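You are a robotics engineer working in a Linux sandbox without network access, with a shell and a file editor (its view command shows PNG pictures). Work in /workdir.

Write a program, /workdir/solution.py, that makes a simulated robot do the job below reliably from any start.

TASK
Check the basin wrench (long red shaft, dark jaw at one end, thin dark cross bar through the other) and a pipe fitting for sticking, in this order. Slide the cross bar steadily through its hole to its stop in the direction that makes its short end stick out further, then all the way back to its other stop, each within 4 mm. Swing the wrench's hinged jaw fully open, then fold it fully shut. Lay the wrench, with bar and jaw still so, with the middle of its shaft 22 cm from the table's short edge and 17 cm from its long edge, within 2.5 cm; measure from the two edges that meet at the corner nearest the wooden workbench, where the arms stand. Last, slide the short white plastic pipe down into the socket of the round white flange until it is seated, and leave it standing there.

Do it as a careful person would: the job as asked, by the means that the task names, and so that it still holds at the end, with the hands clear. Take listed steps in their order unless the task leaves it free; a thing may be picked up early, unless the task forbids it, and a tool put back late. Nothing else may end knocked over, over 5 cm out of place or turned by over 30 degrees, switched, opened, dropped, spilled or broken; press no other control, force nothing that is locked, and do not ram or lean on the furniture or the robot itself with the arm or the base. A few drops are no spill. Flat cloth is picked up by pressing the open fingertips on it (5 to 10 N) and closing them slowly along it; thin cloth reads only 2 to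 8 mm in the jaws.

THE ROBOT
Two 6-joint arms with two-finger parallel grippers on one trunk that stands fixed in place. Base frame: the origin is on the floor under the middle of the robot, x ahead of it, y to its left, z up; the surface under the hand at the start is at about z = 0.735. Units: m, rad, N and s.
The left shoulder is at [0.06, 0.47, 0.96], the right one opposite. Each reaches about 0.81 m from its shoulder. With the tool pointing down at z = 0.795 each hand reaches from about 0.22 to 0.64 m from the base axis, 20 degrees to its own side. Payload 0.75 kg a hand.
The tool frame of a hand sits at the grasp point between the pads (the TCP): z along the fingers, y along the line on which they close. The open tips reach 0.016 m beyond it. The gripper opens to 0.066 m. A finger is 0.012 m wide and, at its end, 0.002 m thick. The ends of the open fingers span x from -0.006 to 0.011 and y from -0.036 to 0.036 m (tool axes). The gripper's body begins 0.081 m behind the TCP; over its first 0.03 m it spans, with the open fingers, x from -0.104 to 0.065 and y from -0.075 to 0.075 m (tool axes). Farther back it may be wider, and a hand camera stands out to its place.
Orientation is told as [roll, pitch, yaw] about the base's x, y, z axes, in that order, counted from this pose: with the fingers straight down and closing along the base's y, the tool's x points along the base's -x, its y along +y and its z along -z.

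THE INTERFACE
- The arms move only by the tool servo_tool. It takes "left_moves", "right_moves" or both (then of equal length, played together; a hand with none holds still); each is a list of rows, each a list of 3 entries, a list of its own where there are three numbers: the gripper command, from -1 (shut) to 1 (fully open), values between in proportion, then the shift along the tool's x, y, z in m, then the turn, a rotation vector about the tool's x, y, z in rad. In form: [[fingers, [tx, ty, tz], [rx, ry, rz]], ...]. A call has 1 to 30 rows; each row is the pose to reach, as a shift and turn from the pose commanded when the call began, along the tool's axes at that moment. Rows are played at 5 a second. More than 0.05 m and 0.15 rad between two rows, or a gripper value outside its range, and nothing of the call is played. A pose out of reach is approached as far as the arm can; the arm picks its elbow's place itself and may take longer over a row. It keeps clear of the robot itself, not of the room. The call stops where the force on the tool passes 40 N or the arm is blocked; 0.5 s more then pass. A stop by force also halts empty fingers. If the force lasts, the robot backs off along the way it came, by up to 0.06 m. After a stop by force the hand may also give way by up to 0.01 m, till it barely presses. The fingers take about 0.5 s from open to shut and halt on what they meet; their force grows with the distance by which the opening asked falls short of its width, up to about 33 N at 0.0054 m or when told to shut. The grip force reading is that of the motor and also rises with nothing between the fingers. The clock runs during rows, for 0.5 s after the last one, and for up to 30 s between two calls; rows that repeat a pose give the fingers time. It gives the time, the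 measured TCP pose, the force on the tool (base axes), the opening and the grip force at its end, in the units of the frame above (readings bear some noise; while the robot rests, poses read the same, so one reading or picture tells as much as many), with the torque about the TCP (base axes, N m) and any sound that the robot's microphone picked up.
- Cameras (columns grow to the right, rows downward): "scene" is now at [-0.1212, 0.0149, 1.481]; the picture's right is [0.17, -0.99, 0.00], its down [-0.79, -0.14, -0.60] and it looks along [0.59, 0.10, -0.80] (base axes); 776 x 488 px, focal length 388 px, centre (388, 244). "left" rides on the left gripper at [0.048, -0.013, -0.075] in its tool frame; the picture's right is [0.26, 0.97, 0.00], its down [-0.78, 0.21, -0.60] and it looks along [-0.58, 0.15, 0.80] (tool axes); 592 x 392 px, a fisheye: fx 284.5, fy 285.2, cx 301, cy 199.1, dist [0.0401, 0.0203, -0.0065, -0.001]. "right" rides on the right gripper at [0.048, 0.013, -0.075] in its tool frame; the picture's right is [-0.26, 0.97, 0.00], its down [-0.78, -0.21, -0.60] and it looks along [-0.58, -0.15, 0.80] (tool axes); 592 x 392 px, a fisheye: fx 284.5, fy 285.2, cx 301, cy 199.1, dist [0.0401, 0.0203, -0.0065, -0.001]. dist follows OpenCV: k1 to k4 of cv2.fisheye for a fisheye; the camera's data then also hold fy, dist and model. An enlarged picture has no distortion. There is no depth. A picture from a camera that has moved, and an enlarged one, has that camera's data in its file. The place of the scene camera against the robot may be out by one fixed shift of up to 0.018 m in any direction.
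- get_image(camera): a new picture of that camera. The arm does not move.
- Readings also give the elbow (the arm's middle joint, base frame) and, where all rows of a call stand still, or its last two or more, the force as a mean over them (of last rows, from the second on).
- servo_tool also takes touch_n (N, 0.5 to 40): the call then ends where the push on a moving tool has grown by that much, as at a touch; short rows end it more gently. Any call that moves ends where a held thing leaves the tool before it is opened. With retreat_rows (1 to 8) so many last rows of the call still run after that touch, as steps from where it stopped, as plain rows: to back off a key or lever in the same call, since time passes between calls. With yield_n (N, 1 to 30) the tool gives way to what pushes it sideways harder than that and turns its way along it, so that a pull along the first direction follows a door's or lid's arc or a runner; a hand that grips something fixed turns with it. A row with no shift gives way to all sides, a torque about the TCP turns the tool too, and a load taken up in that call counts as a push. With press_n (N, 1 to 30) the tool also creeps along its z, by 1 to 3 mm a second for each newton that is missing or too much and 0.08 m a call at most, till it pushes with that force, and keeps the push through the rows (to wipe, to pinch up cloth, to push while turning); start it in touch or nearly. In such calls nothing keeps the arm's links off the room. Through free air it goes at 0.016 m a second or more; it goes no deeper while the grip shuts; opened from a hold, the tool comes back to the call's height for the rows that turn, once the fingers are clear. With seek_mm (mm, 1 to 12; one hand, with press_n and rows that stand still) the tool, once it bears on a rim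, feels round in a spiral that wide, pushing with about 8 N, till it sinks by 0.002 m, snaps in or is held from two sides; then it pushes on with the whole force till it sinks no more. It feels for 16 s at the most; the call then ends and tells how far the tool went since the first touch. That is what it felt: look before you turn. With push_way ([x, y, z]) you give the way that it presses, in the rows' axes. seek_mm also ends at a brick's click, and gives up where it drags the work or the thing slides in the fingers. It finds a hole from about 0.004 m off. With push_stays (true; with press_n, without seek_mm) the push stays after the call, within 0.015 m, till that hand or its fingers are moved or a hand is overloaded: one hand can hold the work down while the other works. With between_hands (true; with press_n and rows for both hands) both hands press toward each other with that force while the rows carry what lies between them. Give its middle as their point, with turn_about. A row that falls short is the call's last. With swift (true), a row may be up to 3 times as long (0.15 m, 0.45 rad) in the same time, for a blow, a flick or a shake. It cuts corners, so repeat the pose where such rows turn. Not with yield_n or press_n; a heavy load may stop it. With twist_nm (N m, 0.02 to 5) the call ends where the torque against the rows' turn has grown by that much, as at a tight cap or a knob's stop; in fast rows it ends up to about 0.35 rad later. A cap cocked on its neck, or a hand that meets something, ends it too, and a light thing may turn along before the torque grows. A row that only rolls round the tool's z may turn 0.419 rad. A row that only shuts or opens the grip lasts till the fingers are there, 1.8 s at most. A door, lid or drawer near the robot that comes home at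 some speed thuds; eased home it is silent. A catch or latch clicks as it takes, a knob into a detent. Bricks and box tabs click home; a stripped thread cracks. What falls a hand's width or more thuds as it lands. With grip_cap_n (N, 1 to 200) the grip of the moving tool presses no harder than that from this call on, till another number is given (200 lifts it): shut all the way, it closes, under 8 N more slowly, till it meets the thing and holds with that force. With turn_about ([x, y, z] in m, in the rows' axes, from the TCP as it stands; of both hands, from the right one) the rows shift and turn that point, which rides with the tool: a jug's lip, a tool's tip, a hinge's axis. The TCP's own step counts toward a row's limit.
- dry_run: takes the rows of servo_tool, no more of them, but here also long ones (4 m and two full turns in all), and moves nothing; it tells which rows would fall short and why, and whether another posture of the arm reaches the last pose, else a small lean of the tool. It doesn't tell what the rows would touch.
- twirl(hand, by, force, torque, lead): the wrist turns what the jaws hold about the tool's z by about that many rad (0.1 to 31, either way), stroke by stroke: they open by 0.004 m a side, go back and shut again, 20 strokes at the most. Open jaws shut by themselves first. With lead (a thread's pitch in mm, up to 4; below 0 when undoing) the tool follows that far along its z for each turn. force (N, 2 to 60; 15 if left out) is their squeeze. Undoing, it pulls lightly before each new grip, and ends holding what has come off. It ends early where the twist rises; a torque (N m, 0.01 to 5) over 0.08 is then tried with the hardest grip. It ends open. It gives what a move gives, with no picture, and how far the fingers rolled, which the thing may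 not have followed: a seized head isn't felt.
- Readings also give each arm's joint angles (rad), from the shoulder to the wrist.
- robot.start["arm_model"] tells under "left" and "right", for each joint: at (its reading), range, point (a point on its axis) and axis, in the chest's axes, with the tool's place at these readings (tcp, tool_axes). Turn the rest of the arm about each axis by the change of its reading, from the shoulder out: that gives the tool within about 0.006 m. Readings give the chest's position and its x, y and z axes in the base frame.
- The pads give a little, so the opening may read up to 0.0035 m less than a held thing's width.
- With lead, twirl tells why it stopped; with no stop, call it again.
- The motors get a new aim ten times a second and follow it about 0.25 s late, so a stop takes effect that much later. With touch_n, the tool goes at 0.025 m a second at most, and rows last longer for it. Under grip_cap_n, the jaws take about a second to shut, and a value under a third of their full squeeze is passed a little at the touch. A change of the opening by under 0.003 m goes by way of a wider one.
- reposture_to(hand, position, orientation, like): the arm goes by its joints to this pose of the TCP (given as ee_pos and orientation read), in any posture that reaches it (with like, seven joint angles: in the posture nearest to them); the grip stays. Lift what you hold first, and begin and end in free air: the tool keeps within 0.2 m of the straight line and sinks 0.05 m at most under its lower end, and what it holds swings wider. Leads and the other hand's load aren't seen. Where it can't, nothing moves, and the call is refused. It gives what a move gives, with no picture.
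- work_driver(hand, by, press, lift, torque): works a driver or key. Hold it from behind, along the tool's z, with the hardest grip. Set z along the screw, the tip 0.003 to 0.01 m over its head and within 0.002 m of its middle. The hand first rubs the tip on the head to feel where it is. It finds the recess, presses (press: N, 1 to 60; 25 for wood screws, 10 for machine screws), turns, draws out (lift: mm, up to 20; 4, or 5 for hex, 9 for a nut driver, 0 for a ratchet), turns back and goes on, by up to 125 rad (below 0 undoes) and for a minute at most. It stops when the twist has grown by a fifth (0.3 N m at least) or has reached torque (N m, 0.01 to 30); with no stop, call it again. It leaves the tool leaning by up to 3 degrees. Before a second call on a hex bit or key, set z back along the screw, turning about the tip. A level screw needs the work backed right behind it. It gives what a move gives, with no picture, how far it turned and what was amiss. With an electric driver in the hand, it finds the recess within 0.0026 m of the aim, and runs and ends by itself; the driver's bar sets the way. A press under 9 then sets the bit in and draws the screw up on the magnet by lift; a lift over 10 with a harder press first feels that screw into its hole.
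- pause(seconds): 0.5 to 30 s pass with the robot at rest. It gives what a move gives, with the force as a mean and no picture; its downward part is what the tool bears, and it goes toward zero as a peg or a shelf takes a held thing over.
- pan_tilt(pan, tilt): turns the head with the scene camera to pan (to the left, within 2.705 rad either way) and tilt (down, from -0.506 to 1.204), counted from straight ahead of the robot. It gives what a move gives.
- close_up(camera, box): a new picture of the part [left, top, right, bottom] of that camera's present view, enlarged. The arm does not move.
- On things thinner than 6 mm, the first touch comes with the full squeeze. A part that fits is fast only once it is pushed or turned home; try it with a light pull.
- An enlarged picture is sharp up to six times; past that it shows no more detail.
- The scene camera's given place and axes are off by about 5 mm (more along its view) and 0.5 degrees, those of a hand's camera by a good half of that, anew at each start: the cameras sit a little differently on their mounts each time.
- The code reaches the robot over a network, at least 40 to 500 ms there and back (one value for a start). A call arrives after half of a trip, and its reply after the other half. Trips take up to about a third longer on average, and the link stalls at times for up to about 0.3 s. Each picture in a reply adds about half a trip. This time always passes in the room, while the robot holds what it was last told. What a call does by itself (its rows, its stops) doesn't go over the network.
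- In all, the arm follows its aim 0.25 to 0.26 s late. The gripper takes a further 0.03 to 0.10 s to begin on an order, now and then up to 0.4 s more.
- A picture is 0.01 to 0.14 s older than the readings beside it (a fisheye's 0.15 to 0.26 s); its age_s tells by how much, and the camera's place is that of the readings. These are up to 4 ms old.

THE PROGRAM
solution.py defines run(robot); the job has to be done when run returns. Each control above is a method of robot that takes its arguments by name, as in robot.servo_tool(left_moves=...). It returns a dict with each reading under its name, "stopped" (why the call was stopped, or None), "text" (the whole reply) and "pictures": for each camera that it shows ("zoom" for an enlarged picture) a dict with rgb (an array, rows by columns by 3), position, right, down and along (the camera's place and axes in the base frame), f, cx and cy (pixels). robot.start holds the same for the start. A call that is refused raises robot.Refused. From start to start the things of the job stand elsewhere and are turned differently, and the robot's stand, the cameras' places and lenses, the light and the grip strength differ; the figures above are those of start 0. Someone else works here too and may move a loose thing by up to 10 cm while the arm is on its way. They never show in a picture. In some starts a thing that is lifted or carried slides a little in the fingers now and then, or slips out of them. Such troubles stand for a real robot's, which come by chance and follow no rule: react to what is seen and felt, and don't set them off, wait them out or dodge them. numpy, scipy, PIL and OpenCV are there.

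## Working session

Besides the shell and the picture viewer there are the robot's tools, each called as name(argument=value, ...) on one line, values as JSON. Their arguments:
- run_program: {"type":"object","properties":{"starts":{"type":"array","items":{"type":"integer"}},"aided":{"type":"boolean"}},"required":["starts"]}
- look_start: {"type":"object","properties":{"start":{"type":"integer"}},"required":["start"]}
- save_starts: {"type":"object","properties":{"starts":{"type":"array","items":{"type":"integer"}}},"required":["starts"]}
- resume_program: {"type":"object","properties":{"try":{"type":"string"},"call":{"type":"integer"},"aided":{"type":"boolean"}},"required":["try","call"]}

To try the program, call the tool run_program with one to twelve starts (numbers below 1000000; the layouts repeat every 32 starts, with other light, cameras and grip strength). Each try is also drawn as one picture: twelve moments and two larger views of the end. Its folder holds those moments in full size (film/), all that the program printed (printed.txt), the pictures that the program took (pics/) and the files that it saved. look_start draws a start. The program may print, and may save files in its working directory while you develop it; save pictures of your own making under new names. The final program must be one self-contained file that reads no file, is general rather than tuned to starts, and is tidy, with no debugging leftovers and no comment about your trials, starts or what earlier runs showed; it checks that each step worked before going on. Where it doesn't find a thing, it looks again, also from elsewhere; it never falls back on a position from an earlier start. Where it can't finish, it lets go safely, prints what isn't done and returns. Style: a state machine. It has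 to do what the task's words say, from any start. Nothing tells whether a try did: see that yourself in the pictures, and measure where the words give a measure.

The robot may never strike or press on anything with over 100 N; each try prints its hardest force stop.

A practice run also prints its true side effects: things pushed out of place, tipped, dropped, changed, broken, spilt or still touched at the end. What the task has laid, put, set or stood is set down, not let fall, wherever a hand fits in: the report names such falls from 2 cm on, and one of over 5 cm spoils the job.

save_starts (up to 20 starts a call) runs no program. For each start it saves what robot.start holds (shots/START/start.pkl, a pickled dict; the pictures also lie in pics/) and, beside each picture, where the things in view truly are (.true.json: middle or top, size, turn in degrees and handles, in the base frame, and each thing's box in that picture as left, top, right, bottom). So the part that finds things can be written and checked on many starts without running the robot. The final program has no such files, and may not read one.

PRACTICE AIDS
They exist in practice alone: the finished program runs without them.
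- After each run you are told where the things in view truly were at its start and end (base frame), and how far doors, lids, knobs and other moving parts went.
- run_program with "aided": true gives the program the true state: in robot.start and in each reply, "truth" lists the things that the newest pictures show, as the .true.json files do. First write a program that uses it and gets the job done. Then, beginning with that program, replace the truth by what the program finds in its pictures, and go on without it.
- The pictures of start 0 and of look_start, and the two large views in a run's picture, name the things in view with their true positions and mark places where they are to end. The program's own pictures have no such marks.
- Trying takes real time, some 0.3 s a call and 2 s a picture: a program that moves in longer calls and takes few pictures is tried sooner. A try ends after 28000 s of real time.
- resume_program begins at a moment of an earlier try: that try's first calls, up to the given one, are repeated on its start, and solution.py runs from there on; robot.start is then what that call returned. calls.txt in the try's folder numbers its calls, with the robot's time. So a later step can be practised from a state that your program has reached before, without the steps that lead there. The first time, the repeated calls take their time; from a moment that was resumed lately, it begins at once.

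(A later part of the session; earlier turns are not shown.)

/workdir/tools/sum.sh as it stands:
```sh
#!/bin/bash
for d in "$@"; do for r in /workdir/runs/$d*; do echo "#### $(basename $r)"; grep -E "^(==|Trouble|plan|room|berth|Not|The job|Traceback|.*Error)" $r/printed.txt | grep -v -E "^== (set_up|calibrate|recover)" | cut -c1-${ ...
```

run_program(starts=[5,28,2,7], aided=true)

```text
start 5: the program ran to its end; ended at 497 s after 223 calls; force stops 0; side effects: none; picture: runs/031_start5/film.png
truly, at the start (base frame, m): wrench cross bar middle [0.248, -0.08, 0.744], slid to 0.008 (shut 0.0, open 0.03); wrench jaw middle [0.521, -0.117, 0.746], turned to 0.2 degrees (shut 0.0, open 60.0); basin wrench middle [0.376, -0.108, 0.745], turned 1.0 degrees; folding table top [0.45, -0.6, 0.735], turned -90.0 degrees; white pipe stub middle [0.252, -0.333, 0.746], turned -4.0 degrees; socket flange middle [0.38, -0.293, 0.751], turned -90.0 degrees; bagged supply tube middle [0.445, -0.041, 0.745], turned -2.0 degrees; large roller wheel middle [0.453, -0.256, 0.747], turned to 0.7 degrees (shut 0.0, open 360.0); midget wrench pouch middle [0.455, -0.375, 0.738], turned -1.0 degrees; amber screwdriver middle [0.399, -0.453, 0.751], turned -179.0 degrees; spline roller middle [0.512, -0.322, 0.747], turned -48.0 degrees; carpenter pencil middle [0.329, -0.475, 0.741], turned -18.0 degrees; rubber eraser block middle [0.265, -0.466, 0.747], turned -10.0 degrees; large socket middle [0.349, -0.501, 0.748], turned 0.0 degrees; brass slug middle [0.314, -0.485, 0.741], turned 0.0 degrees; dark nut middle [0.298, -0.483, 0.741], turned 0.0 degrees
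truly, at the end (base frame, m): wrench cross bar middle [0.244, -0.315, 0.744], slid to 0.0 (shut 0.0, open 0.03); wrench jaw middle [0.392, -0.081, 0.746], turned to -0.0 degrees (shut 0.0, open 60.0); basin wrench middle [0.327, -0.21, 0.745], turned 68.0 degrees; folding table top [0.45, -0.6, 0.735], turned -90.0 degrees; white pipe stub middle [0.381, -0.291, 0.796], turned 46.0 degrees; socket flange middle [0.381, -0.291, 0.751], turned -90.0 degrees; left tool box latch middle [0.207, -0.784, 0.924], turned to 84.0 degrees (shut 0.0, open 100.0); steel coupler middle [0.302, -0.502, 0.744], turned 0.0 degrees; rubber stopper middle [0.263, -0.499, 0.746], turned 0.0 degrees; large socket middle [0.349, -0.501, 0.748], turned 0.0 degrees; rubber eraser block middle [0.265, -0.466, 0.747], turned -10.0 degrees; wooden dowel middle [0.292, -0.591, 0.741], turned -2.0 degrees; brass slug middle [0.314, -0.485, 0.741], turned 0.0 degrees; square key middle [0.286, -0.484, 0.742], turned -101.0 degrees; dark nut middle [0.298, -0.483, 0.741], turned 0.0 degrees; rubber washer middle [0.33, -0.5, 0.74], turned 0.0 degrees
truly, parts that move: wrench cross bar slides from 0 (shut) to 30 (open) mm: 8 at the start, -0 to 30 on the way, 0 at the end; wrench jaw turns from 0 (shut) to 60 (open) degrees: 0.2 at the start, -0 to 60 on the way, -0 at the end; large roller wheel turns from 0 (shut) to 360 (open) degrees: 0.7 at the start, 0.7 to 0.7 on the way, 0.7 at the end; left tool box latch turns from 0 (shut) to 100 (open) degrees: 84 at the start, 84 to 84 on the way, 84 at the end; small roller wheel turns from 0 (shut) to 360 (open) degrees: 0.4 at the start, 0.4 to 0.4 on the way, 0.4 at the end
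0.4  0.   1.3 10.  23.5] slide -0.4 jaw -0.5
== check_wrench W 327,-210,745 y68 t0 | 0.0 | -0.0 | P 314,-372,746 y18 t0 | F 380,-293,751 y-90 t0
   track basin wrench 0.37 [0.73, 0.72, 0.72] [ 1.3  0.5  0.   6.9 -4.4  4. ]
   parts [0.71, 0.8, 0.74] [0.1 0.1 0.  1.2 0.4 8.1] slide -0.2 jaw 0.5
off goal [0.3 2.5]
== survey W 327,-210,745 y68 t0 | 0.0 | -0.0 | P 314,-372,746 y18 t0 | F 380,-293,751 y-90 t0
   track basin wrench 0.36 [0.69, 0.71, 0.68] [-0.1 -0.2  0.   2.9 -4.5  4.9]
   parts [0.67, 0.8, 0.71] [0.1 0.1 0.  1.2 0.4 8.1] slide -0.2 jaw 0.5
   track flange 0.71 [0.99, 0.97] [0. 0. 0. 0.]
   track white pipe 0.3 [0.92] [ 0.1  0.   0.  -0.1]
== seat_pipe W 327,-210,745 y68 t0 | 0.0 | -0.0 | P 314,-372,746 y18 t0 | F 380,-293,751 y-90 t0
plan white pipe 0 1.6 right [  23.   35.  110.   -4.   67. -168.]
   track white pipe 0.29 [0.86] [0.7 2.3 0.  1.1]
   down [-0.7  0.3 -0.5  2.6  5.5 -2.6]
   down [-0.5  1.2 -0.3  1.6 -0.7  5.4]
   down [ 0.6  0.3  0.7  5.5 -4.9  1.3]
   held 0.0206 [ 1.4  0.3  0.1  3.8 -5.4 -1.7] W 327,-210,745 y68 t0 | 0.0 | -0.0 | P 314,-372,746 y18 t1 | F 380,-293,751 y-90 t0
== find_socket W 327,-210,745 y68 t0 | 0.0 | -0.0 | P 394,-310,841 y-50 t89 | F 380,-293,751 y-90 t0
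   pipe [ 1.4  0.3 -1.   0.   8. ] 0.98 1.0
   socket [-0.6  1.3 -1.1  0. ] [0.86, 0.81]
   off [ 15.2 -17.8  16.6] W 327,-210,745 y68 t0 | 0.0 | -0.0 | P 394,-310,839 y-25 t89 | F 380,-293,751 y-90 t0
== enter_socket W 327,-210,745 y68 t0 | 0.0 | -0.0 | P 377,-293,826 y6 t90 | F 380,-293,751 y-90 t0
   pipe [ 0.3 -0.1 -0.3  0.  -2.1] 0.99 0.98
   socket [ 0.2  0.4 -0.1  0. ] [0.67, 0.82]
   off [-1.7 -1.6  2.6] W 327,-210,745 y68 t0 | 0.0 | -0.0 | P 377,-293,826 y6 t90 | F 380,-293,751 y-90 t0
   pipe [ 0.2 -0.2 -0.2  0.  -4.3] 0.97 0.96
   socket [-0.2  1.  -0.1  0. ] [0.69, 0.93]
   off [ 1.1 -0.1 -5.5] W 327,-210,745 y68 t0 | 0.0 | -0.0 | P 379,-291,818 y-124 t90 | F 380,-291,751 y-90 t0
== push_home W 327,-210,745 y68 t0 | 0.0 | -0.0 | P 379,-291,818 y-124 t90 | F 380,-291,751 y-90 t0
   in [ 2.2 -0.8 -1.3 -2.5 -7.   1.1] W 327,-210,745 y68 t0 | 0.0 | -0.0 | P 381,-291,796 y-150 t90 | F 381,-291,751 y-90 t0
== check_all W 327,-210,745 y68 t0 | 0.0 | -0.0 | P 381,-291,796 y46 t90 | F 381,-291,751 y-90 t0
   stands [ 388.8 -305.8    0.2   -0.3   -0.2] [0.86, 0.81, 0.92]
   track basin wrench 0.37 [0.68, 0.73, 0.7] [-0.  -0.3  0.   3.1 -4.5  5.8]
   parts [0.67, 0.81, 0.72] [0.1 0.1 0.  1.2 0.4 8.1] slide -0.1 jaw 0.5
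off goal [0.2 2.6]
The job is done.

start 28: the program ran to its end; ended at 314 s after 157 calls; force stops 0; side effects: none; picture: runs/031_start28/film.png
truly, at the start (base frame, m): wrench cross bar middle [0.298, 0.47, 0.744], slid to 0.008 (shut 0.0, open 0.03); wrench jaw middle [0.571, 0.433, 0.746], turned to 0.2 degrees (shut 0.0, open 60.0); basin wrench middle [0.427, 0.442, 0.745], turned 1.0 degrees; folding table top [0.55, -0.05, 0.735], turned -90.0 degrees; white pipe stub middle [0.297, 0.299, 0.746], turned -49.0 degrees; socket flange middle [0.461, 0.283, 0.751], turned -166.0 degrees; rubber stopper middle [0.363, 0.051, 0.746], turned 0.0 degrees; rubber eraser block middle [0.365, 0.084, 0.747], turned -10.0 degrees; left tool box latch middle [0.307, -0.235, 0.924], turned to 84.0 degrees (shut 0.0, open 100.0); green cap middle [0.374, -0.069, 0.744], turned 0.0 degrees; steel coupler middle [0.402, 0.048, 0.744], turned 0.0 degrees; wooden dowel middle [0.392, -0.041, 0.741], turned -2.0 degrees; square key middle [0.386, 0.066, 0.742], turned -101.0 degrees; dark nut middle [0.398, 0.067, 0.741], turned 0.0 degrees; pocket screwdriver middle [0.433, -0.057, 0.744], turned -4.0 degrees; brass slug middle [0.414, 0.065, 0.741], turned 0.0 degrees
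truly, at the end (base frame, m): wrench cross bar middle [0.306, 0.385, 0.744], slid to 0.0003 (shut 0.0, open 0.03); wrench jaw middle [0.578, 0.335, 0.746], turned to 0.0 degrees (shut 0.0, open 60.0); basin wrench middle [0.434, 0.347, 0.745], turned 0.0 degrees; folding table top [0.55, -0.05, 0.735], turned -90.0 degrees; white pipe stub middle [0.464, 0.28, 0.796], turned 59.0 degrees; socket flange middle [0.464, 0.28, 0.751], turned -167.0 degrees; right tool box latch middle [0.307, -0.531, 0.924], turned to 84.0 degrees (shut 0.0, open 100.0); braided connector middle [0.427, -0.444, 0.816], turned -90.0 degrees; copper pipe middle [0.449, -0.469, 0.803], turned 4.0 degrees; oil tin cap middle [0.441, -0.59, 0.787], turned 100.0 degrees; hand cleaner jar middle [0.485, -0.522, 0.791], turned 119.0 degrees; tool box middle [0.477, -0.383, 0.834], turned -90.0 degrees; cutting oil tin middle [0.477, -0.584, 0.787], turned 100.0 degrees; ferrule pack middle [0.467, -0.424, 0.801], turned -102.0 degrees; primer can cap middle [0.556, -0.495, 0.856], turned 0.0 degrees; brass plug middle [0.461, -0.489, 0.77], turned 0.0 degrees
truly, parts that move: wrench cross bar slides from 0 (shut) to 30 (open) mm: 8 at the start, -0 to 29.4 on the way, 0.3 at the end; wrench jaw turns from 0 (shut) to 60 (open) degrees: 0.2 at the start, 0 to 60 on the way, 0 at the end; left tool box latch turns from 0 (shut) to 100 (open) degrees: 84 at the start, 84 to 84 on the way, 84 at the end; right tool box latch turns from 0 (shut) to 100 (open) degrees: 84 at the start, 84 to 84 on the way, 84 at the end; large roller wheel turns from 0 (shut) to 360 (open) degrees: 0.7 at the start, 0.7 to 0.7 on the way, 0.7 at the end; small roller wheel turns from 0 (shut) to 360 (open) degrees: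 0.4 at the start, 0.4 to 0.4 on the way, 0.4 at the end
ach
== recover W 434,347,745 y0 t0 | 0.0003 | 0.0 | P 299,301,746 y-50 t19 | F 461,283,751 y-166 t0
Trouble: a pose is out of the left arm's reach
== recover W 434,347,745 y0 t0 | 0.0003 | 0.0 | P 299,301,746 y-50 t19 | F 461,283,751 y-166 t0
== survey W 434,347,745 y0 t0 | 0.0003 | 0.0 | P 299,301,746 y-50 t19 | F 461,283,751 y-166 t0
   track basin wrench 0.52 [0.62, 0.85, 0.93] [-0.   0.   0.  -0.  -0.  -0.2]
   parts [0.62, 0.85, 0.93] [0.1 0.1 0.  0.9 0.2 9.8] slide -0.3 jaw -1.9
   track flange 0.59 [0.92, 0.91] [0. 0. 0. 0.]
   track white pipe 0.49 [0.88] [  0.4  -1.    0.  -28.1]
== seat_pipe W 434,347,745 y0 t0 | 0.0003 | 0.0 | P 299,301,746 y-50 t19 | F 461,283,751 y-166 t0
plan white pipe 0 1.43 left [ 34.  39. 100.  -1.  73. 163.]
   track white pipe 0.19 [0.96] [0.1 3.4 0.  4.7]
   down [-0.5 -1.5  0.8 -3.7 -1.7 -4.1]
   down [ 0.2 -0.1  0.1 -3.5  1.  -1.6]
   down [-0.3  0.1 -0.1  0.3  3.7 -1.5]
   held 0.0203 [ 0.4 -0.1 -0.6 -1.1  0.6  0.2] W 434,347,745 y0 t0 | 0.0003 | 0.0 | P 299,300,746 y-51 t19 | F 461,283,751 y-166 t0
== find_socket W 434,347,745 y0 t0 | 0.0003 | 0.0 | P 482,272,845 y-180 t92 | F 461,283,751 y-166 t0
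   pipe [ 5.4  0.4 -3.6  0.  -8.1] 0.92 0.97
   socket [-0.3  3.  -0.3  0. ] [0.98, 0.79]
   off [ 22.8 -10.3  13. ] W 434,347,745 y0 t0 | 0.0003 | 0.0 | P 480,273,842 y-176 t91 | F 461,283,751 y-166 t0
== enter_socket W 434,347,745 y0 t0 | 0.0003 | 0.0 | P 456,283,832 y171 t91 | F 461,283,751 y-166 t0
   pipe [-4.7 -0.8  3.3 28.2 -8.5] 0.89 0.98
   socket [-0.3 -0.6 -0.2  0. ] [0.87, 0.72]
   off [-2.9  2.1  7.4] W 434,347,745 y0 t0 | 0.0003 | 0.0 | P 456,283,832 y171 t91 | F 461,283,751 y-166 t0
   pipe [-0.2 -0.2  0.2  0.  -3. ] 0.94 0.97
   socket [ 0.9 -0.4 -0.1  0. ] [0.94, 0.8]
   off [ 1.   1.6 -4.8] W 434,347,745 y0 t0 | 0.0003 | 0.0 | P 462,283,820 y146 t91 | F 462,283,751 y-166 t0
== push_home W 434,347,745 y0 t0 | 0.0003 | 0.0 | P 462,283,820 y146 t91 | F 462,283,751 y-166 t0
   in [  1.4  -0.5  -2.4  -3.6 -11.3  -4.3] W 434,347,745 y0 t0 | 0.0003 | 0.0 | P 463,281,796 y137 t91 | F 463,280,751 y-167 t0
== check_all W 434,347,745 y0 t0 | 0.0003 | 0.0 | P 464,280,796 y59 t90 | F 464,280,751 y-167 t0
   stands [466.5 286.1   1.6 -18.    0.2] [0.92, 0.91, 0.71]
   stands [466.5 286.    0.9   4.9  -1.8] [0.93, 0.92, 0.97]
   track basin wrench 0.45 [0.59, 0.86, 0.73] [-0.1 -0.1  0.  -0.7  0.  18.7]
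   parts [0.59, 0.86, 0.73] [ 0.1  0.1  0.   0.9  0.2 12.8] slide -0.3 jaw -0.4
off goal [13.6  6.2]
The job is done.

start 2: the program ran to its end; ended at 394 s after 202 calls; force stops 0; side effects: none; picture: runs/031_start2/film.png
truly, at the start (base frame, m): wrench cross bar middle [0.25, 0.102, 0.744], slid to 0.008 (shut 0.0, open 0.03); wrench jaw middle [0.469, 0.269, 0.746], turned to 0.2 degrees (shut 0.0, open 60.0); basin wrench middle [0.36, 0.174, 0.745], turned 46.0 degrees; white pipe stub middle [0.423, -0.058, 0.746], turned -161.0 degrees; socket flange middle [0.419, 0.078, 0.751], turned -48.0 degrees; bagged supply tube middle [0.344, 0.286, 0.745], turned 43.0 degrees; large roller wheel middle [0.501, 0.14, 0.747], turned to 0.7 degrees (shut 0.0, open 360.0); rubber eraser block middle [0.517, -0.142, 0.747], turned 35.0 degrees; square key middle [0.544, -0.14, 0.742], turned -56.0 degrees; dark nut middle [0.552, -0.13, 0.741], turned 45.0 degrees; carpenter pencil middle [0.569, -0.104, 0.741], turned 27.0 degrees; brass slug middle [0.565, -0.121, 0.741], turned 45.0 degrees; rubber stopper middle [0.539, -0.167, 0.746], turned 45.0 degrees; midget wrench pouch middle [0.587, 0.056, 0.738], turned 44.0 degrees; steel coupler middle [0.569, -0.141, 0.744], turned 45.0 degrees; brad box middle [0.569, 0.353, 0.746], turned 108.0 degrees
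truly, at the end (base frame, m): wrench cross bar middle [0.286, -0.023, 0.744], slid to 0.0 (shut 0.0, open 0.03); wrench jaw middle [0.456, 0.195, 0.746], turned to -0.0 degrees (shut 0.0, open 60.0); basin wrench middle [0.379, 0.073, 0.745], turned 63.0 degrees; white pipe stub middle [0.456, 0.078, 0.796], turned 163.0 degrees; socket flange middle [0.456, 0.078, 0.751], turned -48.0 degrees; bagged supply tube middle [0.344, 0.286, 0.745], turned 43.0 degrees; left tool box latch middle [0.701, -0.408, 0.924], turned to 84.0 degrees (shut 0.0, open 100.0)
truly, parts that move: wrench cross bar slides from 0 (shut) to 30 (open) mm: 8 at the start, -0 to 30 on the way, 0 at the end; wrench jaw turns from 0 (shut) to 60 (open) degrees: 0.2 at the start, -0 to 60 on the way, -0 at the end; large roller wheel turns from 0 (shut) to 360 (open) degrees: 0.7 at the start, 0.7 to 0.7 on the way, 0.7 at the end; left tool box latch turns from 0 (shut) to 100 (open) degrees: 84 at the start, 84 to 84 on the way, 84 at the end; small roller wheel turns from 0 (shut) to 360 (open) degrees: 0.4 at the start, 0.4 to 0.4 on the way, 0.4 at the end
  -1.    0.   -5.    0.  -10.4]
   parts [0.68, 0.0, 0.92] [ 0.2  0.4  0.   1.1 10.  21.4] slide -0.6 jaw -0.7
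== check_wrench W 379,73,745 y63 t0 | 0.0 | -0.0 | P 423,-58,746 y-161 t0 | F 454,77,751 y-48 t0
   track basin wrench 0.55 [0.7, 0.9, 0.95] [ 0.1 -1.8  0.   4.7 -0.2 30.7]
   parts [0.7, 0.9, 0.95] [0.1 0.1 0.  0.9 0.3 9.8] slide -0.7 jaw 0.4
off goal [ 1.9 -3.1]
== survey W 379,73,745 y63 t0 | 0.0 | -0.0 | P 423,-58,746 y-161 t0 | F 454,77,751 y-48 t0
   track basin wrench 0.55 [0.7, 0.91, 0.94] [ 0.  -0.   0.  -0.1  0.   0.9]
   parts [0.7, 0.91, 0.94] [0.1 0.1 0.  0.9 0.3 9.8] slide -0.7 jaw 0.4
   track flange 0.65 [0.98, 0.96] [ 0.1 -1.1  0.   0. ]
   track white pipe 0.55 [0.92] [-0.  -0.   0.  -0.3]
== seat_pipe W 379,73,745 y63 t0 | 0.0 | -0.0 | P 423,-58,746 y-161 t0 | F 454,77,751 y-48 t0
plan white pipe 0 0.68 right [ 57.  42.  95. -48.  25.  79.]
   track white pipe 0.24 [0.93] [ 0.2  0.6  0.  -1.7]
   down [-0.3  0.2  0.1 -0.1  3.7  2.2]
   down [ 0.  -0.3 -0.3 -2.1  2.9 -0.4]
   down [-0.2 -1.1 -1.2 -2.8  3.5 -0.9]
   held 0.0199 [ 0.3 -0.2 -1.1  0.7  3.7 -4.8] W 379,73,745 y63 t0 | 0.0 | -0.0 | P 423,-58,746 y-161 t2 | F 454,77,751 y-48 t0
== find_socket W 379,73,745 y63 t0 | 0.0 | -0.0 | P 458,95,836 y109 t89 | F 454,77,751 y-48 t0
   pipe [0.6 0.1 0.9 0.  8.1] 0.95 0.95
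   socket [ 0.5  1.2 -0.4  0. ] [0.88, 0.86]
   off [ 4.9 19.4 20.5] W 379,73,745 y63 t0 | 0.0 | -0.0 | P 459,96,843 y156 t90 | F 454,77,751 y-48 t0
== enter_socket W 379,73,745 y63 t0 | 0.0 | -0.0 | P 454,77,822 y66 t89 | F 454,77,751 y-48 t0
   pipe [-0.1 -0.3  0.1  0.  -7.6] 0.74 0.75
   socket [-0.  -0.  -0.2  0. ] [0.8, 0.82]
   off [-1.8 -0.3  0.6] W 379,73,745 y63 t0 | 0.0 | -0.0 | P 454,77,823 y68 t89 | F 454,77,751 y-48 t0
   pipe [ 0.1 -0.2 -0.1  0.  -3.9] 0.92 0.95
   socket [-0.7 -0.4  0.1  0. ] [0.84, 0.82]
   off [-1.   0.1 -8.8] W 379,73,745 y63 t0 | 0.0 | -0.0 | P 454,77,813 y83 t89 | F 454,76,751 y-48 t0
== push_home W 379,73,745 y63 t0 | 0.0 | -0.0 | P 454,77,813 y83 t89 | F 454,76,751 y-48 t0
   in [ 0.6  1.8  0.1  4.1 -0.4 -0.6] W 379,73,745 y63 t0 | 0.0 | -0.0 | P 455,78,796 y137 t90 | F 455,78,751 y-48 t0
== check_all W 379,73,745 y63 t0 | 0.0 | -0.0 | P 456,78,796 y163 t90 | F 456,78,751 y-48 t0
   stands [461.2  77.    0.   -2.    6.2] [0.92, 0.86, 0.91]
   track basin wrench 0.55 [0.69, 0.91, 0.93] [-0.   0.   0.  -0.   0.  -0.1]
   parts [0.69, 0.91, 0.93] [0.1 0.1 0.  0.9 0.3 9.8] slide -0.7 jaw 0.6
off goal [ 1.8 -3.1]
The job is done.

start 7: the program ran to its end; ended at 354 s after 174 calls; force stops 0; side effects: none; picture: runs/031_start7/film.png
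truly, at the start (base frame, m): wrench cross bar middle [0.241, -0.009, 0.744], slid to 0.008 (shut 0.0, open 0.03); wrench jaw middle [0.46, 0.157, 0.746], turned to 0.2 degrees (shut 0.0, open 60.0); basin wrench middle [0.352, 0.062, 0.745], turned 46.0 degrees; white pipe stub middle [0.412, -0.135, 0.746], turned 87.0 degrees; socket flange middle [0.453, 0.021, 0.751], turned 133.0 degrees; bagged supply tube middle [0.379, 0.251, 0.745], turned 43.0 degrees; brad box middle [0.604, 0.318, 0.746], turned 108.0 degrees; large roller wheel middle [0.537, 0.104, 0.747], turned to 0.7 degrees (shut 0.0, open 360.0); solder spool middle [0.681, 0.29, 0.756], turned 5.0 degrees; spline roller middle [0.625, 0.1, 0.747], turned -3.0 degrees; torpedo level middle [0.683, 0.199, 0.747], turned 136.0 degrees; large screwdriver middle [0.639, 0.158, 0.748], turned 153.0 degrees; bagged drain plug middle [0.765, 0.21, 0.775], turned -45.0 degrees; midget wrench pouch middle [0.622, 0.021, 0.738], turned 44.0 degrees; rubber eraser block middle [0.552, -0.177, 0.747], turned 35.0 degrees; square key middle [0.58, -0.175, 0.742], turned -56.0 degrees
truly, at the end (base frame, m): wrench cross bar middle [0.313, -0.046, 0.744], slid to 0.0 (shut 0.0, open 0.03); wrench jaw middle [0.503, 0.156, 0.746], turned to 0.0 degrees (shut 0.0, open 60.0); basin wrench middle [0.414, 0.041, 0.745], turned 57.0 degrees; folding table top [0.778, -0.141, 0.735], turned -45.0 degrees; white pipe stub middle [0.471, 0.005, 0.796], turned -66.0 degrees; socket flange middle [0.471, 0.006, 0.751], turned 133.0 degrees; bagged supply tube middle [0.379, 0.251, 0.745], turned 43.0 degrees
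truly, parts that move: wrench cross bar slides from 0 (shut) to 30 (open) mm: 8 at the start, -0 to 30 on the way, 0 at the end; wrench jaw turns from 0 (shut) to 60 (open) degrees: 0.2 at the start, 0 to 60 on the way, 0 at the end; large roller wheel turns from 0 (shut) to 360 (open) degrees: 0.7 at the start, 0.7 to 0.7 on the way, 0.7 at the end; small roller wheel turns from 0 (shut) to 360 (open) degrees: 0.4 at the start, 0.4 to 0.4 on the way, 0.4 at the end; left tool box latch turns from 0 (shut) to 100 (open) degrees: 84 at the start, 84 to 84 on the way, 84 at the end
  0.4   0.    3.9   0.  -14.9]
   parts [0.46, 0.0, 0.87] [ 0.3  0.4  0.   1.3 10.  22.1] slide -0.5 jaw -1.3
== check_wrench W 414,41,745 y57 t0 | 0.0 | 0.0 | P 412,-135,746 y87 t0 | F 469,3,751 y133 t0
   track basin wrench 0.49 [0.65, 0.89, 0.92] [ 1.9  0.1  0.   3.5 -0.1 19.1]
   parts [0.65, 0.89, 0.92] [ 0.1  0.1  0.   1.   0.3 10. ] slide -0.6 jaw 0.5
off goal [1.7 0.5]
== survey W 414,41,745 y57 t0 | 0.0 | 0.0 | P 412,-135,746 y87 t0 | F 469,3,751 y133 t0
   track basin wrench 0.49 [0.65, 0.88, 0.91] [ 0.  -0.   0.   0.1 -0.1  0.2]
   parts [0.65, 0.88, 0.91] [ 0.1  0.1  0.   0.9  0.3 10. ] slide -0.6 jaw 0.5
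   track flange 0.68 [0.97, 0.93] [-0.  -0.5  0.   0. ]
   track white pipe 0.46 [0.93] [ 4.6 -0.3  0.  -0.8]
== seat_pipe W 414,41,745 y57 t0 | 0.0 | 0.0 | P 412,-135,746 y87 t0 | F 469,3,751 y133 t0
plan white pipe 0 0.43 right [  31.   37.  107.   57.   31. -105.]
   track white pipe 0.2 [0.88] [ -1.5   1.6   0.  -27.2]
   down [ 0.7 -0.1  0.3 -3.2 -1.6  0.8]
   down [ 0.9 -0.7 -0.3 -1.6 -1.9 -0.4]
   down [ 0.2  0.6  0.5 -0.9  1.3 -0.5]
   held 0.0198 [ 1.2  1.1 -0.1 -0.  -3.  -1.1] W 414,41,745 y57 t0 | 0.0 | 0.0 | P 414,-135,746 y87 t2 | F 469,3,751 y133 t0
== find_socket W 414,41,745 y57 t0 | 0.0 | 0.0 | P 491,8,838 y-102 t89 | F 469,3,751 y133 t0
   pipe [ 0.   0.8  1.5  0.  27.9] 0.97 0.99
   socket [-1.6  2.  -0.4  0. ] [1.0, 0.92]
   off [21.   3.2 20. ] W 414,41,745 y57 t0 | 0.0 | 0.0 | P 491,8,841 y-86 t90 | F 469,3,751 y133 t0
== enter_socket W 414,41,745 y57 t0 | 0.0 | 0.0 | P 470,3,824 y128 t90 | F 469,3,751 y133 t0
   pipe [-0.  -0.2  0.1  0.  -3.5] 0.97 0.99
   socket [ 0.4 -0.  -0.2  0. ] [0.79, 0.94]
   off [-0.9 -0.8  2.1] W 414,41,745 y57 t0 | 0.0 | 0.0 | P 470,3,824 y129 t90 | F 469,3,751 y133 t0
   pipe [ 0.1 -0.2 -0.1  0.  -2.4] 0.95 0.98
   socket [-1.  -0.7  0.1  0. ] [0.57, 0.7]
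   off [-0.   0.5 -6.9] W 414,41,745 y57 t0 | 0.0 | 0.0 | P 471,4,815 y117 t90 | F 470,4,751 y133 t0
== push_home W 414,41,745 y57 t0 | 0.0 | 0.0 | P 471,4,815 y117 t90 | F 470,4,751 y133 t0
   in [ 0.5  0.8  0.4  3.3 -6.3  1.1] W 414,41,745 y57 t0 | 0.0 | 0.0 | P 471,5,796 y95 t90 | F 471,5,751 y133 t0
== check_all W 414,41,745 y57 t0 | 0.0 | 0.0 | P 471,5,796 y-66 t90 | F 471,6,751 y133 t0
   stands [479.4   3.4   0.2  -3.7   3. ] [0.85, 0.83, 0.99]
   track basin wrench 0.48 [0.63, 0.89, 0.91] [ 0.  -0.   0.   0.  -0.  -0.1]
   parts [0.63, 0.89, 0.92] [ 0.1  0.1  0.   0.9  0.3 10. ] slide -0.7 jaw 0.7
off goal [1.7 0.4]
The job is done.
```

```bash
cd /workdir && tools/sum.sh 031_start; grep -n -B12 -A6 "Trouble" runs/031_start28/printed.txt | cut -c1-170 | head -80
```

```text
#### 031_start2
== survey W 360,174,745 y46 t0 | 0.008 | 0.2 | P 423,-58,746 y-161 t0 | F 419,78,751 y-48 t0
== slide_bar_out W 360,174,745 y46 t0 | 0.008 | 0.2 | P 423,-58,746 y-161 t0 | F 419,78,751 y-48 t0
plan basin wrench 1 0.15 left [59. 42. 88.  0. 50. 21.]
== slide_bar_out W 362,172,745 y48 t0 | 0.03 | 0.7 | P 423,-58,746 y-161 t0 | F 419,78,751 y-48 t0
plan basin wrench 1 0.84 left [58. 45. 81.  0. 54. 22.]
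== slide_bar_out W 366,166,745 y50 t0 | 0.03 | 0.9 | P 423,-58,746 y-161 t0 | F 419,78,751 y-48 t0
plan basin wrench 1 0.84 left [  58.   46.   80.   -0.   54. -155.]
== slide_bar_back W 367,164,745 y51 t0 | 0.03 | 0.9 | P 423,-58,746 y-161 t0 | F 419,78,751 y-48 t0
plan basin wrench 1 0.16 left [57. 48. 75.  0. 57. 24.]
== swing_jaw W 367,164,745 y51 t0 | 0.0 | 1.0 | P 423,-58,746 y-161 t0 | F 419,78,751 y-48 t0
plan basin wrench 2 0.0 left [ 27.  40.  90.  -0.  49. -11.]
== lay_wrench W 368,163,745 y52 t0 | 0.0 | 0.0 | P 423,-58,746 y-161 t0 | F 419,78,751 y-48 t0
berth 2.12 [0. 0.] 62.0
plan flange 0 0.2 left [ 43.  44.  83.  18.  43. -59.]
plan basin wrench 0 0.0 left [ 44.  36. 100.   0.  44.  96.]
== check_wrench W 379,73,745 y63 t0 | 0.0 | -0.0 | P 423,-58,746 y-161 t0 | F 454,77,751 y-48 t0
== survey W 379,73,745 y63 t0 | 0.0 | -0.0 | P 423,-58,746 y-161 t0 | F 454,77,751 y-48 t0
== seat_pipe W 379,73,745 y63 t0 | 0.0 | -0.0 | P 423,-58,746 y-161 t0 | F 454,77,751 y-48 t0
plan white pipe 0 0.68 right [ 57.  42.  95. -48.  25.  79.]
== find_socket W 379,73,745 y63 t0 | 0.0 | -0.0 | P 458,95,836 y109 t89 | F 454,77,751 y-48 t0
== enter_socket W 379,73,745 y63 t0 | 0.0 | -0.0 | P 454,77,822 y66 t89 | F 454,77,751 y-48 t0
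== push_home W 379,73,745 y63 t0 | 0.0 | -0.0 | P 454,77,813 y83 t89 | F 454,76,751 y-48 t0
== check_all W 379,73,745 y63 t0 | 0.0 | -0.0 | P 456,78,796 y163 t90 | F 456,78,751 y-48 t0
The job is done.
#### 031_start28
== survey W 427,442,745 y1 t0 | 0.008 | 0.2 | P 297,299,746 y-49 t0 | F 461,283,751 y-166 t0
== slide_bar_out W 427,442,745 y1 t0 | 0.008 | 0.2 | P 297,299,746 y-49 t0 | F 461,283,751 y-166 t0
plan basin wrench 1 0.1 left [ 19.  19. 136. -16.  30. -49.]
== slide_bar_back W 428,441,745 y2 t0 | 0.0294 | 0.0 | P 297,299,746 y-49 t0 | F 461,283,751 y-166 t0
plan basin wrench 1 0.1 left [ 22.  20. 134. -14.  31. -46.]
== swing_jaw W 429,442,745 y2 t0 | 0.0003 | -0.0 | P 297,299,746 y-49 t0 | F 461,283,751 y-166 t0
plan basin wrench 2 0.15 left [ -1.  49.  73.  13.  59. -96.]
== lay_wrench W 429,445,745 y0 t0 | 0.0003 | -0.0 | P 297,299,746 y-49 t0 | F 461,283,751 y-166 t0
berth 1.29 [8. 8.] 1.0
plan basin wrench 0 0.01 left [  2.  30. 112.  -0.  38.   4.]
== check_wrench W 434,347,745 y0 t0 | 0.0003 | 0.0 | P 297,299,746 y-49 t0 | F 461,283,751 y-166 t0
== survey W 434,347,745 y0 t0 | 0.0003 | 0.0 | P 297,299,746 y-49 t0 | F 461,283,751 y-166 t0
== seat_pipe W 434,347,745 y0 t0 | 0.0003 | 0.0 | P 297,299,746 y-49 t0 | F 461,283,751 y-166 t0
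plan white pipe 0 1.52 left [  41.   38.  103.  -12.   70. -177.]
Trouble: the left arm was stopped: stopped in row 7 (left hand): the held thing left the tool; the commanded pose is now the measu
Trouble: a pose is out of the left arm's reach
Trouble: a pose is out of the left arm's reach
== survey W 434,347,745 y0 t0 | 0.0003 | 0.0 | P 299,301,746 y-50 t19 | F 461,283,751 y-166 t0
== seat_pipe W 434,347,745 y0 t0 | 0.0003 | 0.0 | P 299,301,746 y-50 t19 | F 461,283,751 y-166 t0
plan white pipe 0 1.43 left [ 34.  39. 100.  -1.  73. 163.]
== find_socket W 434,347,745 y0 t0 | 0.0003 | 0.0 | P 482,272,845 y-180 t92 | F 461,283,751 y-166 t0
== enter_socket W 434,347,745 y0 t0 | 0.0003 | 0.0 | P 456,283,832 y171 t91 | F 461,283,751 y-166 t0
== push_home W 434,347,745 y0 t0 | 0.0003 | 0.0 | P 462,283,820 y146 t91 | F 462,283,751 y-166 t0
== check_all W 434,347,745 y0 t0 | 0.0003 | 0.0 | P 464,280,796 y59 t90 | F 464,280,751 y-167 t0
The job is done.
#### 031_start5
== survey W 376,-108,745 y1 t0 | 0.008 | 0.2 | P 252,-333,746 y-4 t0 | F 380,-293,751 y-90 t0
== slide_bar_out W 376,-108,745 y1 t0 | 0.008 | 0.2 | P 252,-333,746 y-4 t0 | F 380,-293,751 y-90 t0
plan basin wrench 1 0.38 right [ 56.  31. 111.   8.  43. 133.]
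== slide_bar_back W 376,-110,745 y2 t0 | 0.03 | 0.4 | P 252,-333,746 y-4 t0 | F 380,-293,751 y-90 t0
plan basin wrench 1 0.4 right [ 54.  28. 115.   8.  41. 130.]
== swing_jaw W 376,-109,745 y2 t0 | 0.0002 | 0.2 | P 252,-333,746 y-4 t0 | F 380,-293,751 y-90 t0
plan basin wrench 2 1.09 right [ 39.  53.  64.  -6.  56. -51.]
== lay_wrench W 372,-111,745 y1 t0 | 0.0002 | -0.0 | P 252,-333,746 y-4 t0 | F 380,-293,751 y-90 t0
berth 2.28 [ 0. -4.] 69.0
plan white pipe 0 0.63 right [ 33.  21. 133.   4.  42.  37.]
plan basin wrench 0 0.0 right [49. 42. 88.  0. 50. 49.]
== check_wrench W 328,-210,745 y70 t0 | 0.0184 | 8.9 | P 314,-372,746 y18 t0 | F 380,-293,751 y-90 t0
== survey W 328,-210,745 y70 t0 | 0.0184 | 8.9 | P 314,-372,746 y18 t0 | F 380,-293,751 y-90 t0
== slide_bar_back W 328,-210,745 y70 t0 | 0.0184 | 8.9 | P 314,-372,746 y18 t0 | F 380,-293,751 y-90 t0
plan basin wrench 1 1.73 right [  31.   21.  131.   -9.   33. -127.]
== swing_jaw W 328,-209,745 y70 t0 | 0.0 | 8.0 | P 314,-372,746 y18 t0 | F 380,-293,751 y-90 t0
plan basin wrench 2 0.09 right [48. 48. 75.  0. 57. 60.]
== lay_wrench W 323,-211,745 y69 t0 | 0.0 | -0.0 | P 314,-372,746 y18 t0 | F 380,-293,751 y-90 t0
berth 0.09 [0. 0.] 68.0
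plan basin wrench 0 0.0 right [ 45.  28. 117.  -0.  35. -23.]
== check_wrench W 327,-210,745 y68 t0 | 0.0 | -0.0 | P 314,-372,746 y18 t0 | F 380,-293,751 y-90 t0
== survey W 327,-210,745 y68 t0 | 0.0 | -0.0 | P 314,-372,746 y18 t0 | F 380,-293,751 y-90 t0
== seat_pipe W 327,-210,745 y68 t0 | 0.0 | -0.0 | P 314,-372,746 y18 t0 | F 380,-293,751 y-90 t0
plan white pipe 0 1.6 right [  23.   35.  110.   -4.   67. -168.]
== find_socket W 327,-210,745 y68 t0 | 0.0 | -0.0 | P 394,-310,841 y-50 t89 | F 380,-293,751 y-90 t0
== enter_socket W 327,-210,745 y68 t0 | 0.0 | -0.0 | P 377,-293,826 y6 t90 | F 380,-293,751 y-90 t0
== push_home W 327,-210,745 y68 t0 | 0.0 | -0.0 | P 379,-291,818 y-124 t90 | F 380,-291,751 y-90 t0
== check_all W 327,-210,745 y68 t0 | 0.0 | -0.0 | P 381,-291,796 y46 t90 | F 381,-291,751 y-90 t0
The job is done.
#### 031_start7
== survey W 352,62,745 y46 t0 | 0.008 | 0.2 | P 412,-135,746 y87 t0 | F 453,21,751 y133 t0
== slide_bar_out W 352,62,745 y46 t0 | 0.008 | 0.2 | P 412,-135,746 y87 t0 | F 453,21,751 y133 t0
plan basin wrench 1 0.0 right [61. 43. 86.  0. 51. 99.]
== slide_bar_back W 354,62,745 y47 t0 | 0.03 | 1.1 | P 412,-135,746 y87 t0 | F 453,21,751 y133 t0
plan basin wrench 1 0.0 right [58. 42. 86.  0. 51. 95.]
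== swing_jaw W 355,63,745 y47 t0 | 0.0 | 0.7 | P 412,-135,746 y87 t0 | F 453,21,751 y133 t0
plan basin wrench 2 0.04 left [38. 50. 72. -0. 59. -4.]
== lay_wrench W 354,63,745 y46 t0 | 0.0 | 0.0 | P 412,-135,746 y87 t0 | F 453,21,751 y133 t0
berth 1.88 [0. 0.] 57.0
plan flange 0 0.47 left [ 52.  48.  79. -27.  26.  43.]
plan basin wrench 0 0.66 left [52. 46. 79.  0. 55. 98.]
== check_wrench W 414,41,745 y57 t0 | 0.0 | 0.0 | P 412,-135,746 y87 t0 | F 469,3,751 y133 t0
== survey W 414,41,745 y57 t0 | 0.0 | 0.0 | P 412,-135,746 y87 t0 | F 469,3,751 y133 t0
== seat_pipe W 414,41,745 y57 t0 | 0.0 | 0.0 | P 412,-135,746 y87 t0 | F 469,3,751 y133 t0
plan white pipe 0 0.43 right [  31.   37.  107.   57.   31. -105.]
== find_socket W 414,41,745 y57 t0 | 0.0 | 0.0 | P 491,8,838 y-102 t89 | F 469,3,751 y133 t0
== enter_socket W 414,41,745 y57 t0 | 0.0 | 0.0 | P 470,3,824 y128 t90 | F 469,3,751 y133 t0
== push_home W 414,41,745 y57 t0 | 0.0 | 0.0 | P 471,4,815 y117 t90 | F 470,4,751 y133 t0
== check_all W 414,41,745 y57 t0 | 0.0 | 0.0 | P 471,5,796 y-66 t90 | F 471,6,751 y133 t0
The job is done.
78-== survey W 434,347,745 y0 t0 | 0.0003 | 0.0 | P 297,299,746 y-49 t0 | F 461,283,751 y-166 t0
79-   track basin wrench 0.52 [0.62, 0.86, 0.93] [-0.  -0.   0.   0.1 -0.  -6.2]
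80-   parts [0.62, 0.86, 0.93] [0.1 0.1 0.  0.9 0.2 9.8] slide -0.3 jaw -1.9
81-   track flange 0.59 [0.92, 0.91] [0. 0. 0. 0.]
82-   track white pipe 0.47 [0.93] [ 0.2  0.1  0.  -4.2]
83-== seat_pipe W 434,347,745 y0 t0 | 0.0003 | 0.0 | P 297,299,746 y-49 t0 | F 461,283,751 y-166 t0
84-plan white pipe 0 1.52 left [  41.   38.  103.  -12.   70. -177.]
85-   track white pipe 0.17 [0.91] [1.5 2.8 0.  5.2]
86-   down [ 0.3  0.5 -0.1 -0.7  5.6 -1.1]
87-   down [-0.5  0.6  0.5 -4.9  3.9  0.4]
88-   down [-1.3  0.6 -0.4  3.2  9.3 -0.3]
89-   held 0.0205 [-0.8 -0.1 -0.8  3.3  5.5 -2. ] W 434,347,745 y0 t0 | 0.0003 | 0.0 | P 297,298,746 y-50 t3 | F 461,283,751 y-166 t0
90:Trouble: the left arm was stopped: stopped in row 7 (left hand): the held thing left the tool; the commanded pose is now the measured one
91-== recover W 434,347,745 y0 t0 | 0.0003 | 0.0 | P 299,301,746 y-50 t19 | F 461,283,751 y-166 t0
92:Trouble: a pose is out of the left arm's reach
93-== recover W 434,347,745 y0 t0 | 0.0003 | 0.0 | P 299,301,746 y-50 t19 | F 461,283,751 y-166 t0
94:Trouble: a pose is out of the left arm's reach
95-== recover W 434,347,745 y0 t0 | 0.0003 | 0.0 | P 299,301,746 y-50 t19 | F 461,283,751 y-166 t0
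96-== survey W 434,347,745 y0 t0 | 0.0003 | 0.0 | P 299,301,746 y-50 t19 | F 461,283,751 y-166 t0
97-   track basin wrench 0.52 [0.62, 0.85, 0.93] [-0.   0.   0.  -0.  -0.  -0.2]
98-   parts [0.62, 0.85, 0.93] [0.1 0.1 0.  0.9 0.2 9.8] slide -0.3 jaw -1.9
99-   track flange 0.59 [0.92, 0.91] [0. 0. 0. 0.]
100-   track white pipe 0.49 [0.88] [  0.4  -1.    0.  -28.1]
```

```bash
cd /workdir && sed -n '/== slide_bar_out/,/== slide_bar_back/p' runs/031_start2/printed.txt | cut -c1-150; echo; sed -n '/== slide_bar_out/,/== slide_bar_back/p' runs/030_start18/printed.txt | grep -E "track|parts|stroke" | cut -c1-150; echo; sed -n '/== lay_wrench/,/== slide_bar_back/p' runs/031_start5/printed.txt | cut -c1-190 | head -40
```

```text
== slide_bar_out W 360,174,745 y46 t0 | 0.008 | 0.2 | P 423,-58,746 y-161 t0 | F 419,78,751 y-48 t0
plan basin wrench 1 0.15 left [59. 42. 88.  0. 50. 21.]
   track basin wrench 0.41 [0.48, 0.89, 1.0] [ -0.1   0.3   0.    0.8   0.5 -28.9]
   parts [0.48, 0.89, 1.0] [ 0.1  0.1  0.   1.1  0.2 25.6] slide 7.8 jaw -1.3
   down [-0.2  0.6  0.   6.4  3.2 -0.4]
   down [-0.3  0.7 -1.   0.2 -0.7  0.8]
   down [-0.9  1.1  0.7  0.7  0.4  0.4]
   held 0.0089 [-0.5  0.4  0.6  0.8  0.4 -5.5] W 361,174,745 y46 t0 | 0.0082 | 0.7 | P 423,-58,746 y-161 t0 | F 419,78,751 y-48 t0
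   stroke [ 0.1  0.3  0.2 -3.9 -2.6  2.9] 0.0089 W 363,172,745 y48 t1 | 0.03 | 0.7 | P 423,-58,746 y-161 t0 | F 419,78,751 y-48 t0
   track basin wrench 0.37 [0.54, 0.73, 0.0] [ 1.  -1.4  0.  24.5 -4.4  0. ]
   parts [0.54, 0.73, 0.0] [  0.1   0.1   0.    1.3   0.2 100. ] slide 25.6 jaw 0.4
== slide_bar_out W 362,172,745 y48 t0 | 0.03 | 0.7 | P 423,-58,746 y-161 t0 | F 419,78,751 y-48 t0
plan basin wrench 1 0.84 left [58. 45. 81.  0. 54. 22.]
   track basin wrench 0.36 [0.51, 0.75, 0.0] [-0.2  0.1  0.   0.7 -0.1  0. ]
   parts [0.51, 0.76, 0.0] [  0.1   0.1   0.    1.2   0.2 100. ] slide 25.5 jaw 0.4
   down [-0.3  2.8 -2.8  9.1  9.4  2.5]
   down [-0.7  1.3 -0.8  5.   7.6 -0.9]
   down [-1.  -0.7  0.5 -0.3 -0.9 -1.5]
   held 0.0091 [-1.2 -1.   0.4 -0.1 -2.3 -2.5] W 362,171,745 y48 t0 | 0.0298 | 0.9 | P 423,-58,746 y-161 t0 | F 419,78,751 y-48 t0
   stroke [ 0.6 -1.6  0.1 -2.8 -1.7 -0.9] 0.0089 W 365,166,745 y50 t0 | 0.03 | 0.9 | P 423,-58,746 y-161 t0 | F 419,78,751 y-48 t0
   track basin wrench 0.37 [0.52, 0.75, 0.0] [ 3.5 -6.   0.  43.4 -4.2  0. ]
   parts [0.52, 0.75, 0.0] [  0.1   0.1   0.    1.3   0.2 100. ] slide 25.8 jaw 0.4
== slide_bar_out W 366,166,745 y50 t0 | 0.03 | 0.9 | P 423,-58,746 y-161 t0 | F 419,78,751 y-48 t0
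plan basin wrench 1 0.84 left [  58.   46.   80.   -0.   54. -155.]
   track basin wrench 0.41 [0.8, 0.96, 0.0] [ 0.4  0.8  0.  -9.9  4.5  0. ]
   parts [0.8, 0.96, 0.0] [  0.2   0.1   0.    1.8   0.3 100. ] slide 30.3 jaw 0.4
   down [ 0.  -1.3  0.1 -1.7  1.1  1.9]
   down [-1.1 -1.   0.5 -3.  -0.3  1.3]
   down [-1.  -0.1  0.2  4.2  3.6 -3.9]
   held 0.009 [-0.6 -0.6  0.3  0.4  1.4 -6. ] W 366,166,745 y50 t0 | 0.03 | 1.0 | P 423,-58,746 y-161 t0 | F 419,78,751 y-48 t0
   stroke [-1.7  0.6  0.1  1.6  3.  -4.8] 0.0089 W 367,165,745 y51 t0 | 0.03 | 0.9 | P 423,-58,746 y-161 t0 | F 419,78,751 y-48 t0
   track basin wrench 0.49 [0.81, 0.96, 0.0] [ 1.4 -1.7  0.  16.9  0.4  0. ]
   parts [0.81, 0.96, 0.0] [  0.2   0.2   0.    1.9   0.3 100. ] slide 30.4 jaw 0.4
== slide_bar_back W 367,164,745 y51 t0 | 0.03 | 0.9 | P 423,-58,746 y-161 t0 | F 419,78,751 y-48 t0

   track basin wrench 0.35 [0.51, 0.79, 0.0] [0.5 0.7 0.  3.6 0.2 0. ]
   parts [0.51, 0.79, 0.0] [  0.1   0.1   0.    1.6   0.2 100. ] slide 7.4 jaw 0.5
   stroke [-1.4  3.3 -0.9  3.8 -6.7  5.8] 0.0089 W 451,65,745 y47 t1 | 0.0294 | 1.4 | P 394,-111,746 y-172 t0 | F 491,-40,751 y133 t0
   track basin wrench 0.4 [0.5, 0.8, 0.0] [ 2.   1.1  0.  14.  -1.   0. ]
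   parts [0.5, 0.81, 0.0] [  0.1   0.1   0.    1.5   0.3 100. ] slide 24.5 jaw 0.5
   track basin wrench 0.37 [0.5, 0.78, 0.0] [-0.2 -0.   0.  -0.1  0.1  0. ]
   parts [0.5, 0.78, 0.0] [  0.1   0.1   0.    1.5   0.3 100. ] slide 24.6 jaw 0.5
   stroke [-1.1  1.4 -0.6  8.4  2.7 -1.8] 0.0089 W 454,63,745 y49 t0 | 0.03 | 1.2 | P 394,-111,746 y-172 t0 | F 491,-40,751 y133 t0
   track basin wrench 0.38 [0.51, 0.8, 0.0] [ 3.1 -3.1  0.  34.7 -4.9  0. ]
   parts [0.51, 0.8, 0.0] [  0.1   0.1   0.    1.4   0.2 100. ] slide 25.1 jaw 0.5
   track basin wrench 0.34 [0.61, 0.86, 0.65] [  0.2  -0.5   0.   -7.5   4.  -27.1]
   parts [0.68, 0.94, 0.25] [ 0.1  0.1  0.   1.4  0.3 92.5] slide 30.2 jaw 27.7
   stroke [-3.3  2.9 -0.9  1.2  0.7  0.8] 0.0088 W 455,63,745 y49 t0 | 0.03 | 1.3 | P 394,-111,746 y-172 t0 | F 491,-40,751 y133 t0
   track basin wrench 0.38 [0.66, 0.95, 0.63] [ 0.2  0.1  0.   1.1  0.3 -0.5]
   parts [0.66, 0.95, 0.63] [ 0.1  0.1  0.   1.4  0.3 22.2] slide 30.3 jaw 0.5

== lay_wrench W 372,-111,745 y1 t0 | 0.0002 | -0.0 | P 252,-333,746 y-4 t0 | F 380,-293,751 y-90 t0
berth 2.28 [ 0. -4.] 69.0
plan white pipe 0 0.63 right [ 33.  21. 133.   4.  42.  37.]
   track white pipe 0.42 [0.93] [-0.7  0.7  0.  25.8]
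   down [-0.5 -0.7 -1.  -5.4  4.7  3.2]
   down [-0.   0.5 -0.1 -0.5  0.5  2.4]
   down [-0.1  0.1 -0.  -0.1 -1.   4.8]
   held 0.0203 [ 0.4  0.1 -0.6 -0.5 -4.   4.8] W 372,-111,745 y1 t0 | 0.0002 | -0.0 | P 252,-333,746 y-4 t2 | F 380,-293,751 y-90 t0
   lifted 0.018 [ 0.6  0.5 -0.4  0.4 -4.1 -3.2] W 372,-111,745 y1 t0 | 0.0002 | -0.0 | P 252,-332,763 y-4 t2 | F 380,-293,751 y-90 t0
   carried [ 0.9  0.8  0.4  2.5 -6.8  2.8] 0.0203 W 372,-111,745 y1 t0 | 0.0002 | -0.0 | P 314,-372,764 y17 t2 | F 380,-293,751 y-90 t0
   set [ 0.9 -0.1 -0.1  0.7  0.2  3.7] W 372,-111,745 y1 t0 | 0.0002 | -0.0 | P 314,-373,746 y18 t2 | F 380,-293,751 y-90 t0
   track white pipe 0.41 [0.88] [ 3.   1.5  0.  -0.5]
plan basin wrench 0 0.0 right [49. 42. 88.  0. 50. 49.]
   track basin wrench 0.32 [0.31, 0.0, 0.74] [ -1.6  -1.6   0.    3.4   0.  -54.5]
   parts [0.37, 0.0, 0.67] [ 0.5  0.1  0.   1.3 10.  23.4] slide -1.1 jaw 20.6
   track basin wrench 0.3 [0.32, 0.51, 0.76] [ 11.2  -1.7   0.   -7.4   1.2 -95.5]
   parts [0.31, 0.43, 0.8] [ 0.3  0.1  0.   1.2  0.3 20.8] slide 0.3 jaw -1.9
   track basin wrench 0.34 [0.38, 0.0, 0.79] [ -0.2   0.6   0.   -2.9   0.  -34.3]
   parts [0.39, 0.0, 0.83] [ 0.5  0.1  0.   1.3 10.  24.3] slide -1.1 jaw -0.1
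   down [ 0.1  1.7 -0.1  3.3  0.5 -3. ]
   down [-0.8 -0.6 -0.2 -1.5 -2.2 -4.5]
   down [-0.  -0.4 -0.3 -1.2  1.2 -2.2]
   held 0.0166 [ 0.5  0.  -0.5  0.7 -0.8 -0.1] W 372,-111,745 y1 t0 | 0.0002 | -0.0 | P 314,-372,746 y18 t0 | F 380,-293,751 y-90 t0
   lifted 0.046 [ 2.   1.7  1.3  8.2 -8.5 -0.7] W 374,-109,764 y0 t1 | 0.0002 | -0.0 | P 314,-372,746 y18 t0 | F 380,-293,751 y-90 t0
   carried [  11.     4.7    9.4   35.   -30.8 -118.7] 0.0289 W 346,-207,800 y29 t4 | 0.001 | 0.0 | P 314,-372,746 y18 t0 | F 380,-293,751 y-90 t0
   set [-1.3  0.2  2.3 -7.5  2.3 25.3] W 328,-210,745 y70 t0 | 0.0184 | 9.0 | P 314,-372,746 y18 t0 | F 380,-293,751 y-90 t0
   track basin wrench 0.33 [0.32, 0.55, 0.85] [  0.9   6.3   0.   21.9  -3.9 124.3]
   parts [0.37, 0.64, 0.86] [ 0.1  0.1  0.   1.1  0.3 18.4] slide 13.4 jaw 10.6
== check_wrench W 328,-210,745 y70 t0 | 0.0184 | 8.9 | P 314,-372,746 y18 t0 | F 380,-293,751 y-90 t0
   track basin wrench 0.32 [0.66, 0.62, 0.68] [  0.8   1.4   0.    1.6   0.2 -25.4]
   parts [0.66, 0.62, 0.68] [0.1 0.1 0.  1.2 0.4 9. ] slide 13.7 jaw 9.1
off goal [1.2 2.5]
   track basin wrench 0.34 [0.59, 0.53, 0.0] [-1.1  1.9  0.   7.8 -0.5  5.3]
   parts [0.49, 0.63, 0.0] [  0.3   0.2   0.    2.7   0.3 100. ] slide 17.8 jaw 9.4
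   track basin wrench 0.34 [0.46, 0.0, 0.72] [ -1.6  -0.1   0.    5.9   0.  -46.8]
   parts [0.46, 0.0, 0.72] [ 0.2  0.3  0.   2.  10.  14.4] slide 17.8 jaw 6.6
== survey W 328,-210,745 y70 t0 | 0.0184 | 8.9 | P 314,-372,746 y18 t0 | F 380,-293,751 y-90 t0
   track basin wrench 0.34 [0.68, 0.69, 0.7] [ 1.1 -1.6  0.   1.1 -4.2 45.8]
   parts [0.68, 0.7, 0.7] [0.1 0.1 0.  1.2 0.4 9. ] slide 13.6 jaw 9.3
   track flange 0.7 [0.98, 0.96] [-0.  0.  0.  0.]
```

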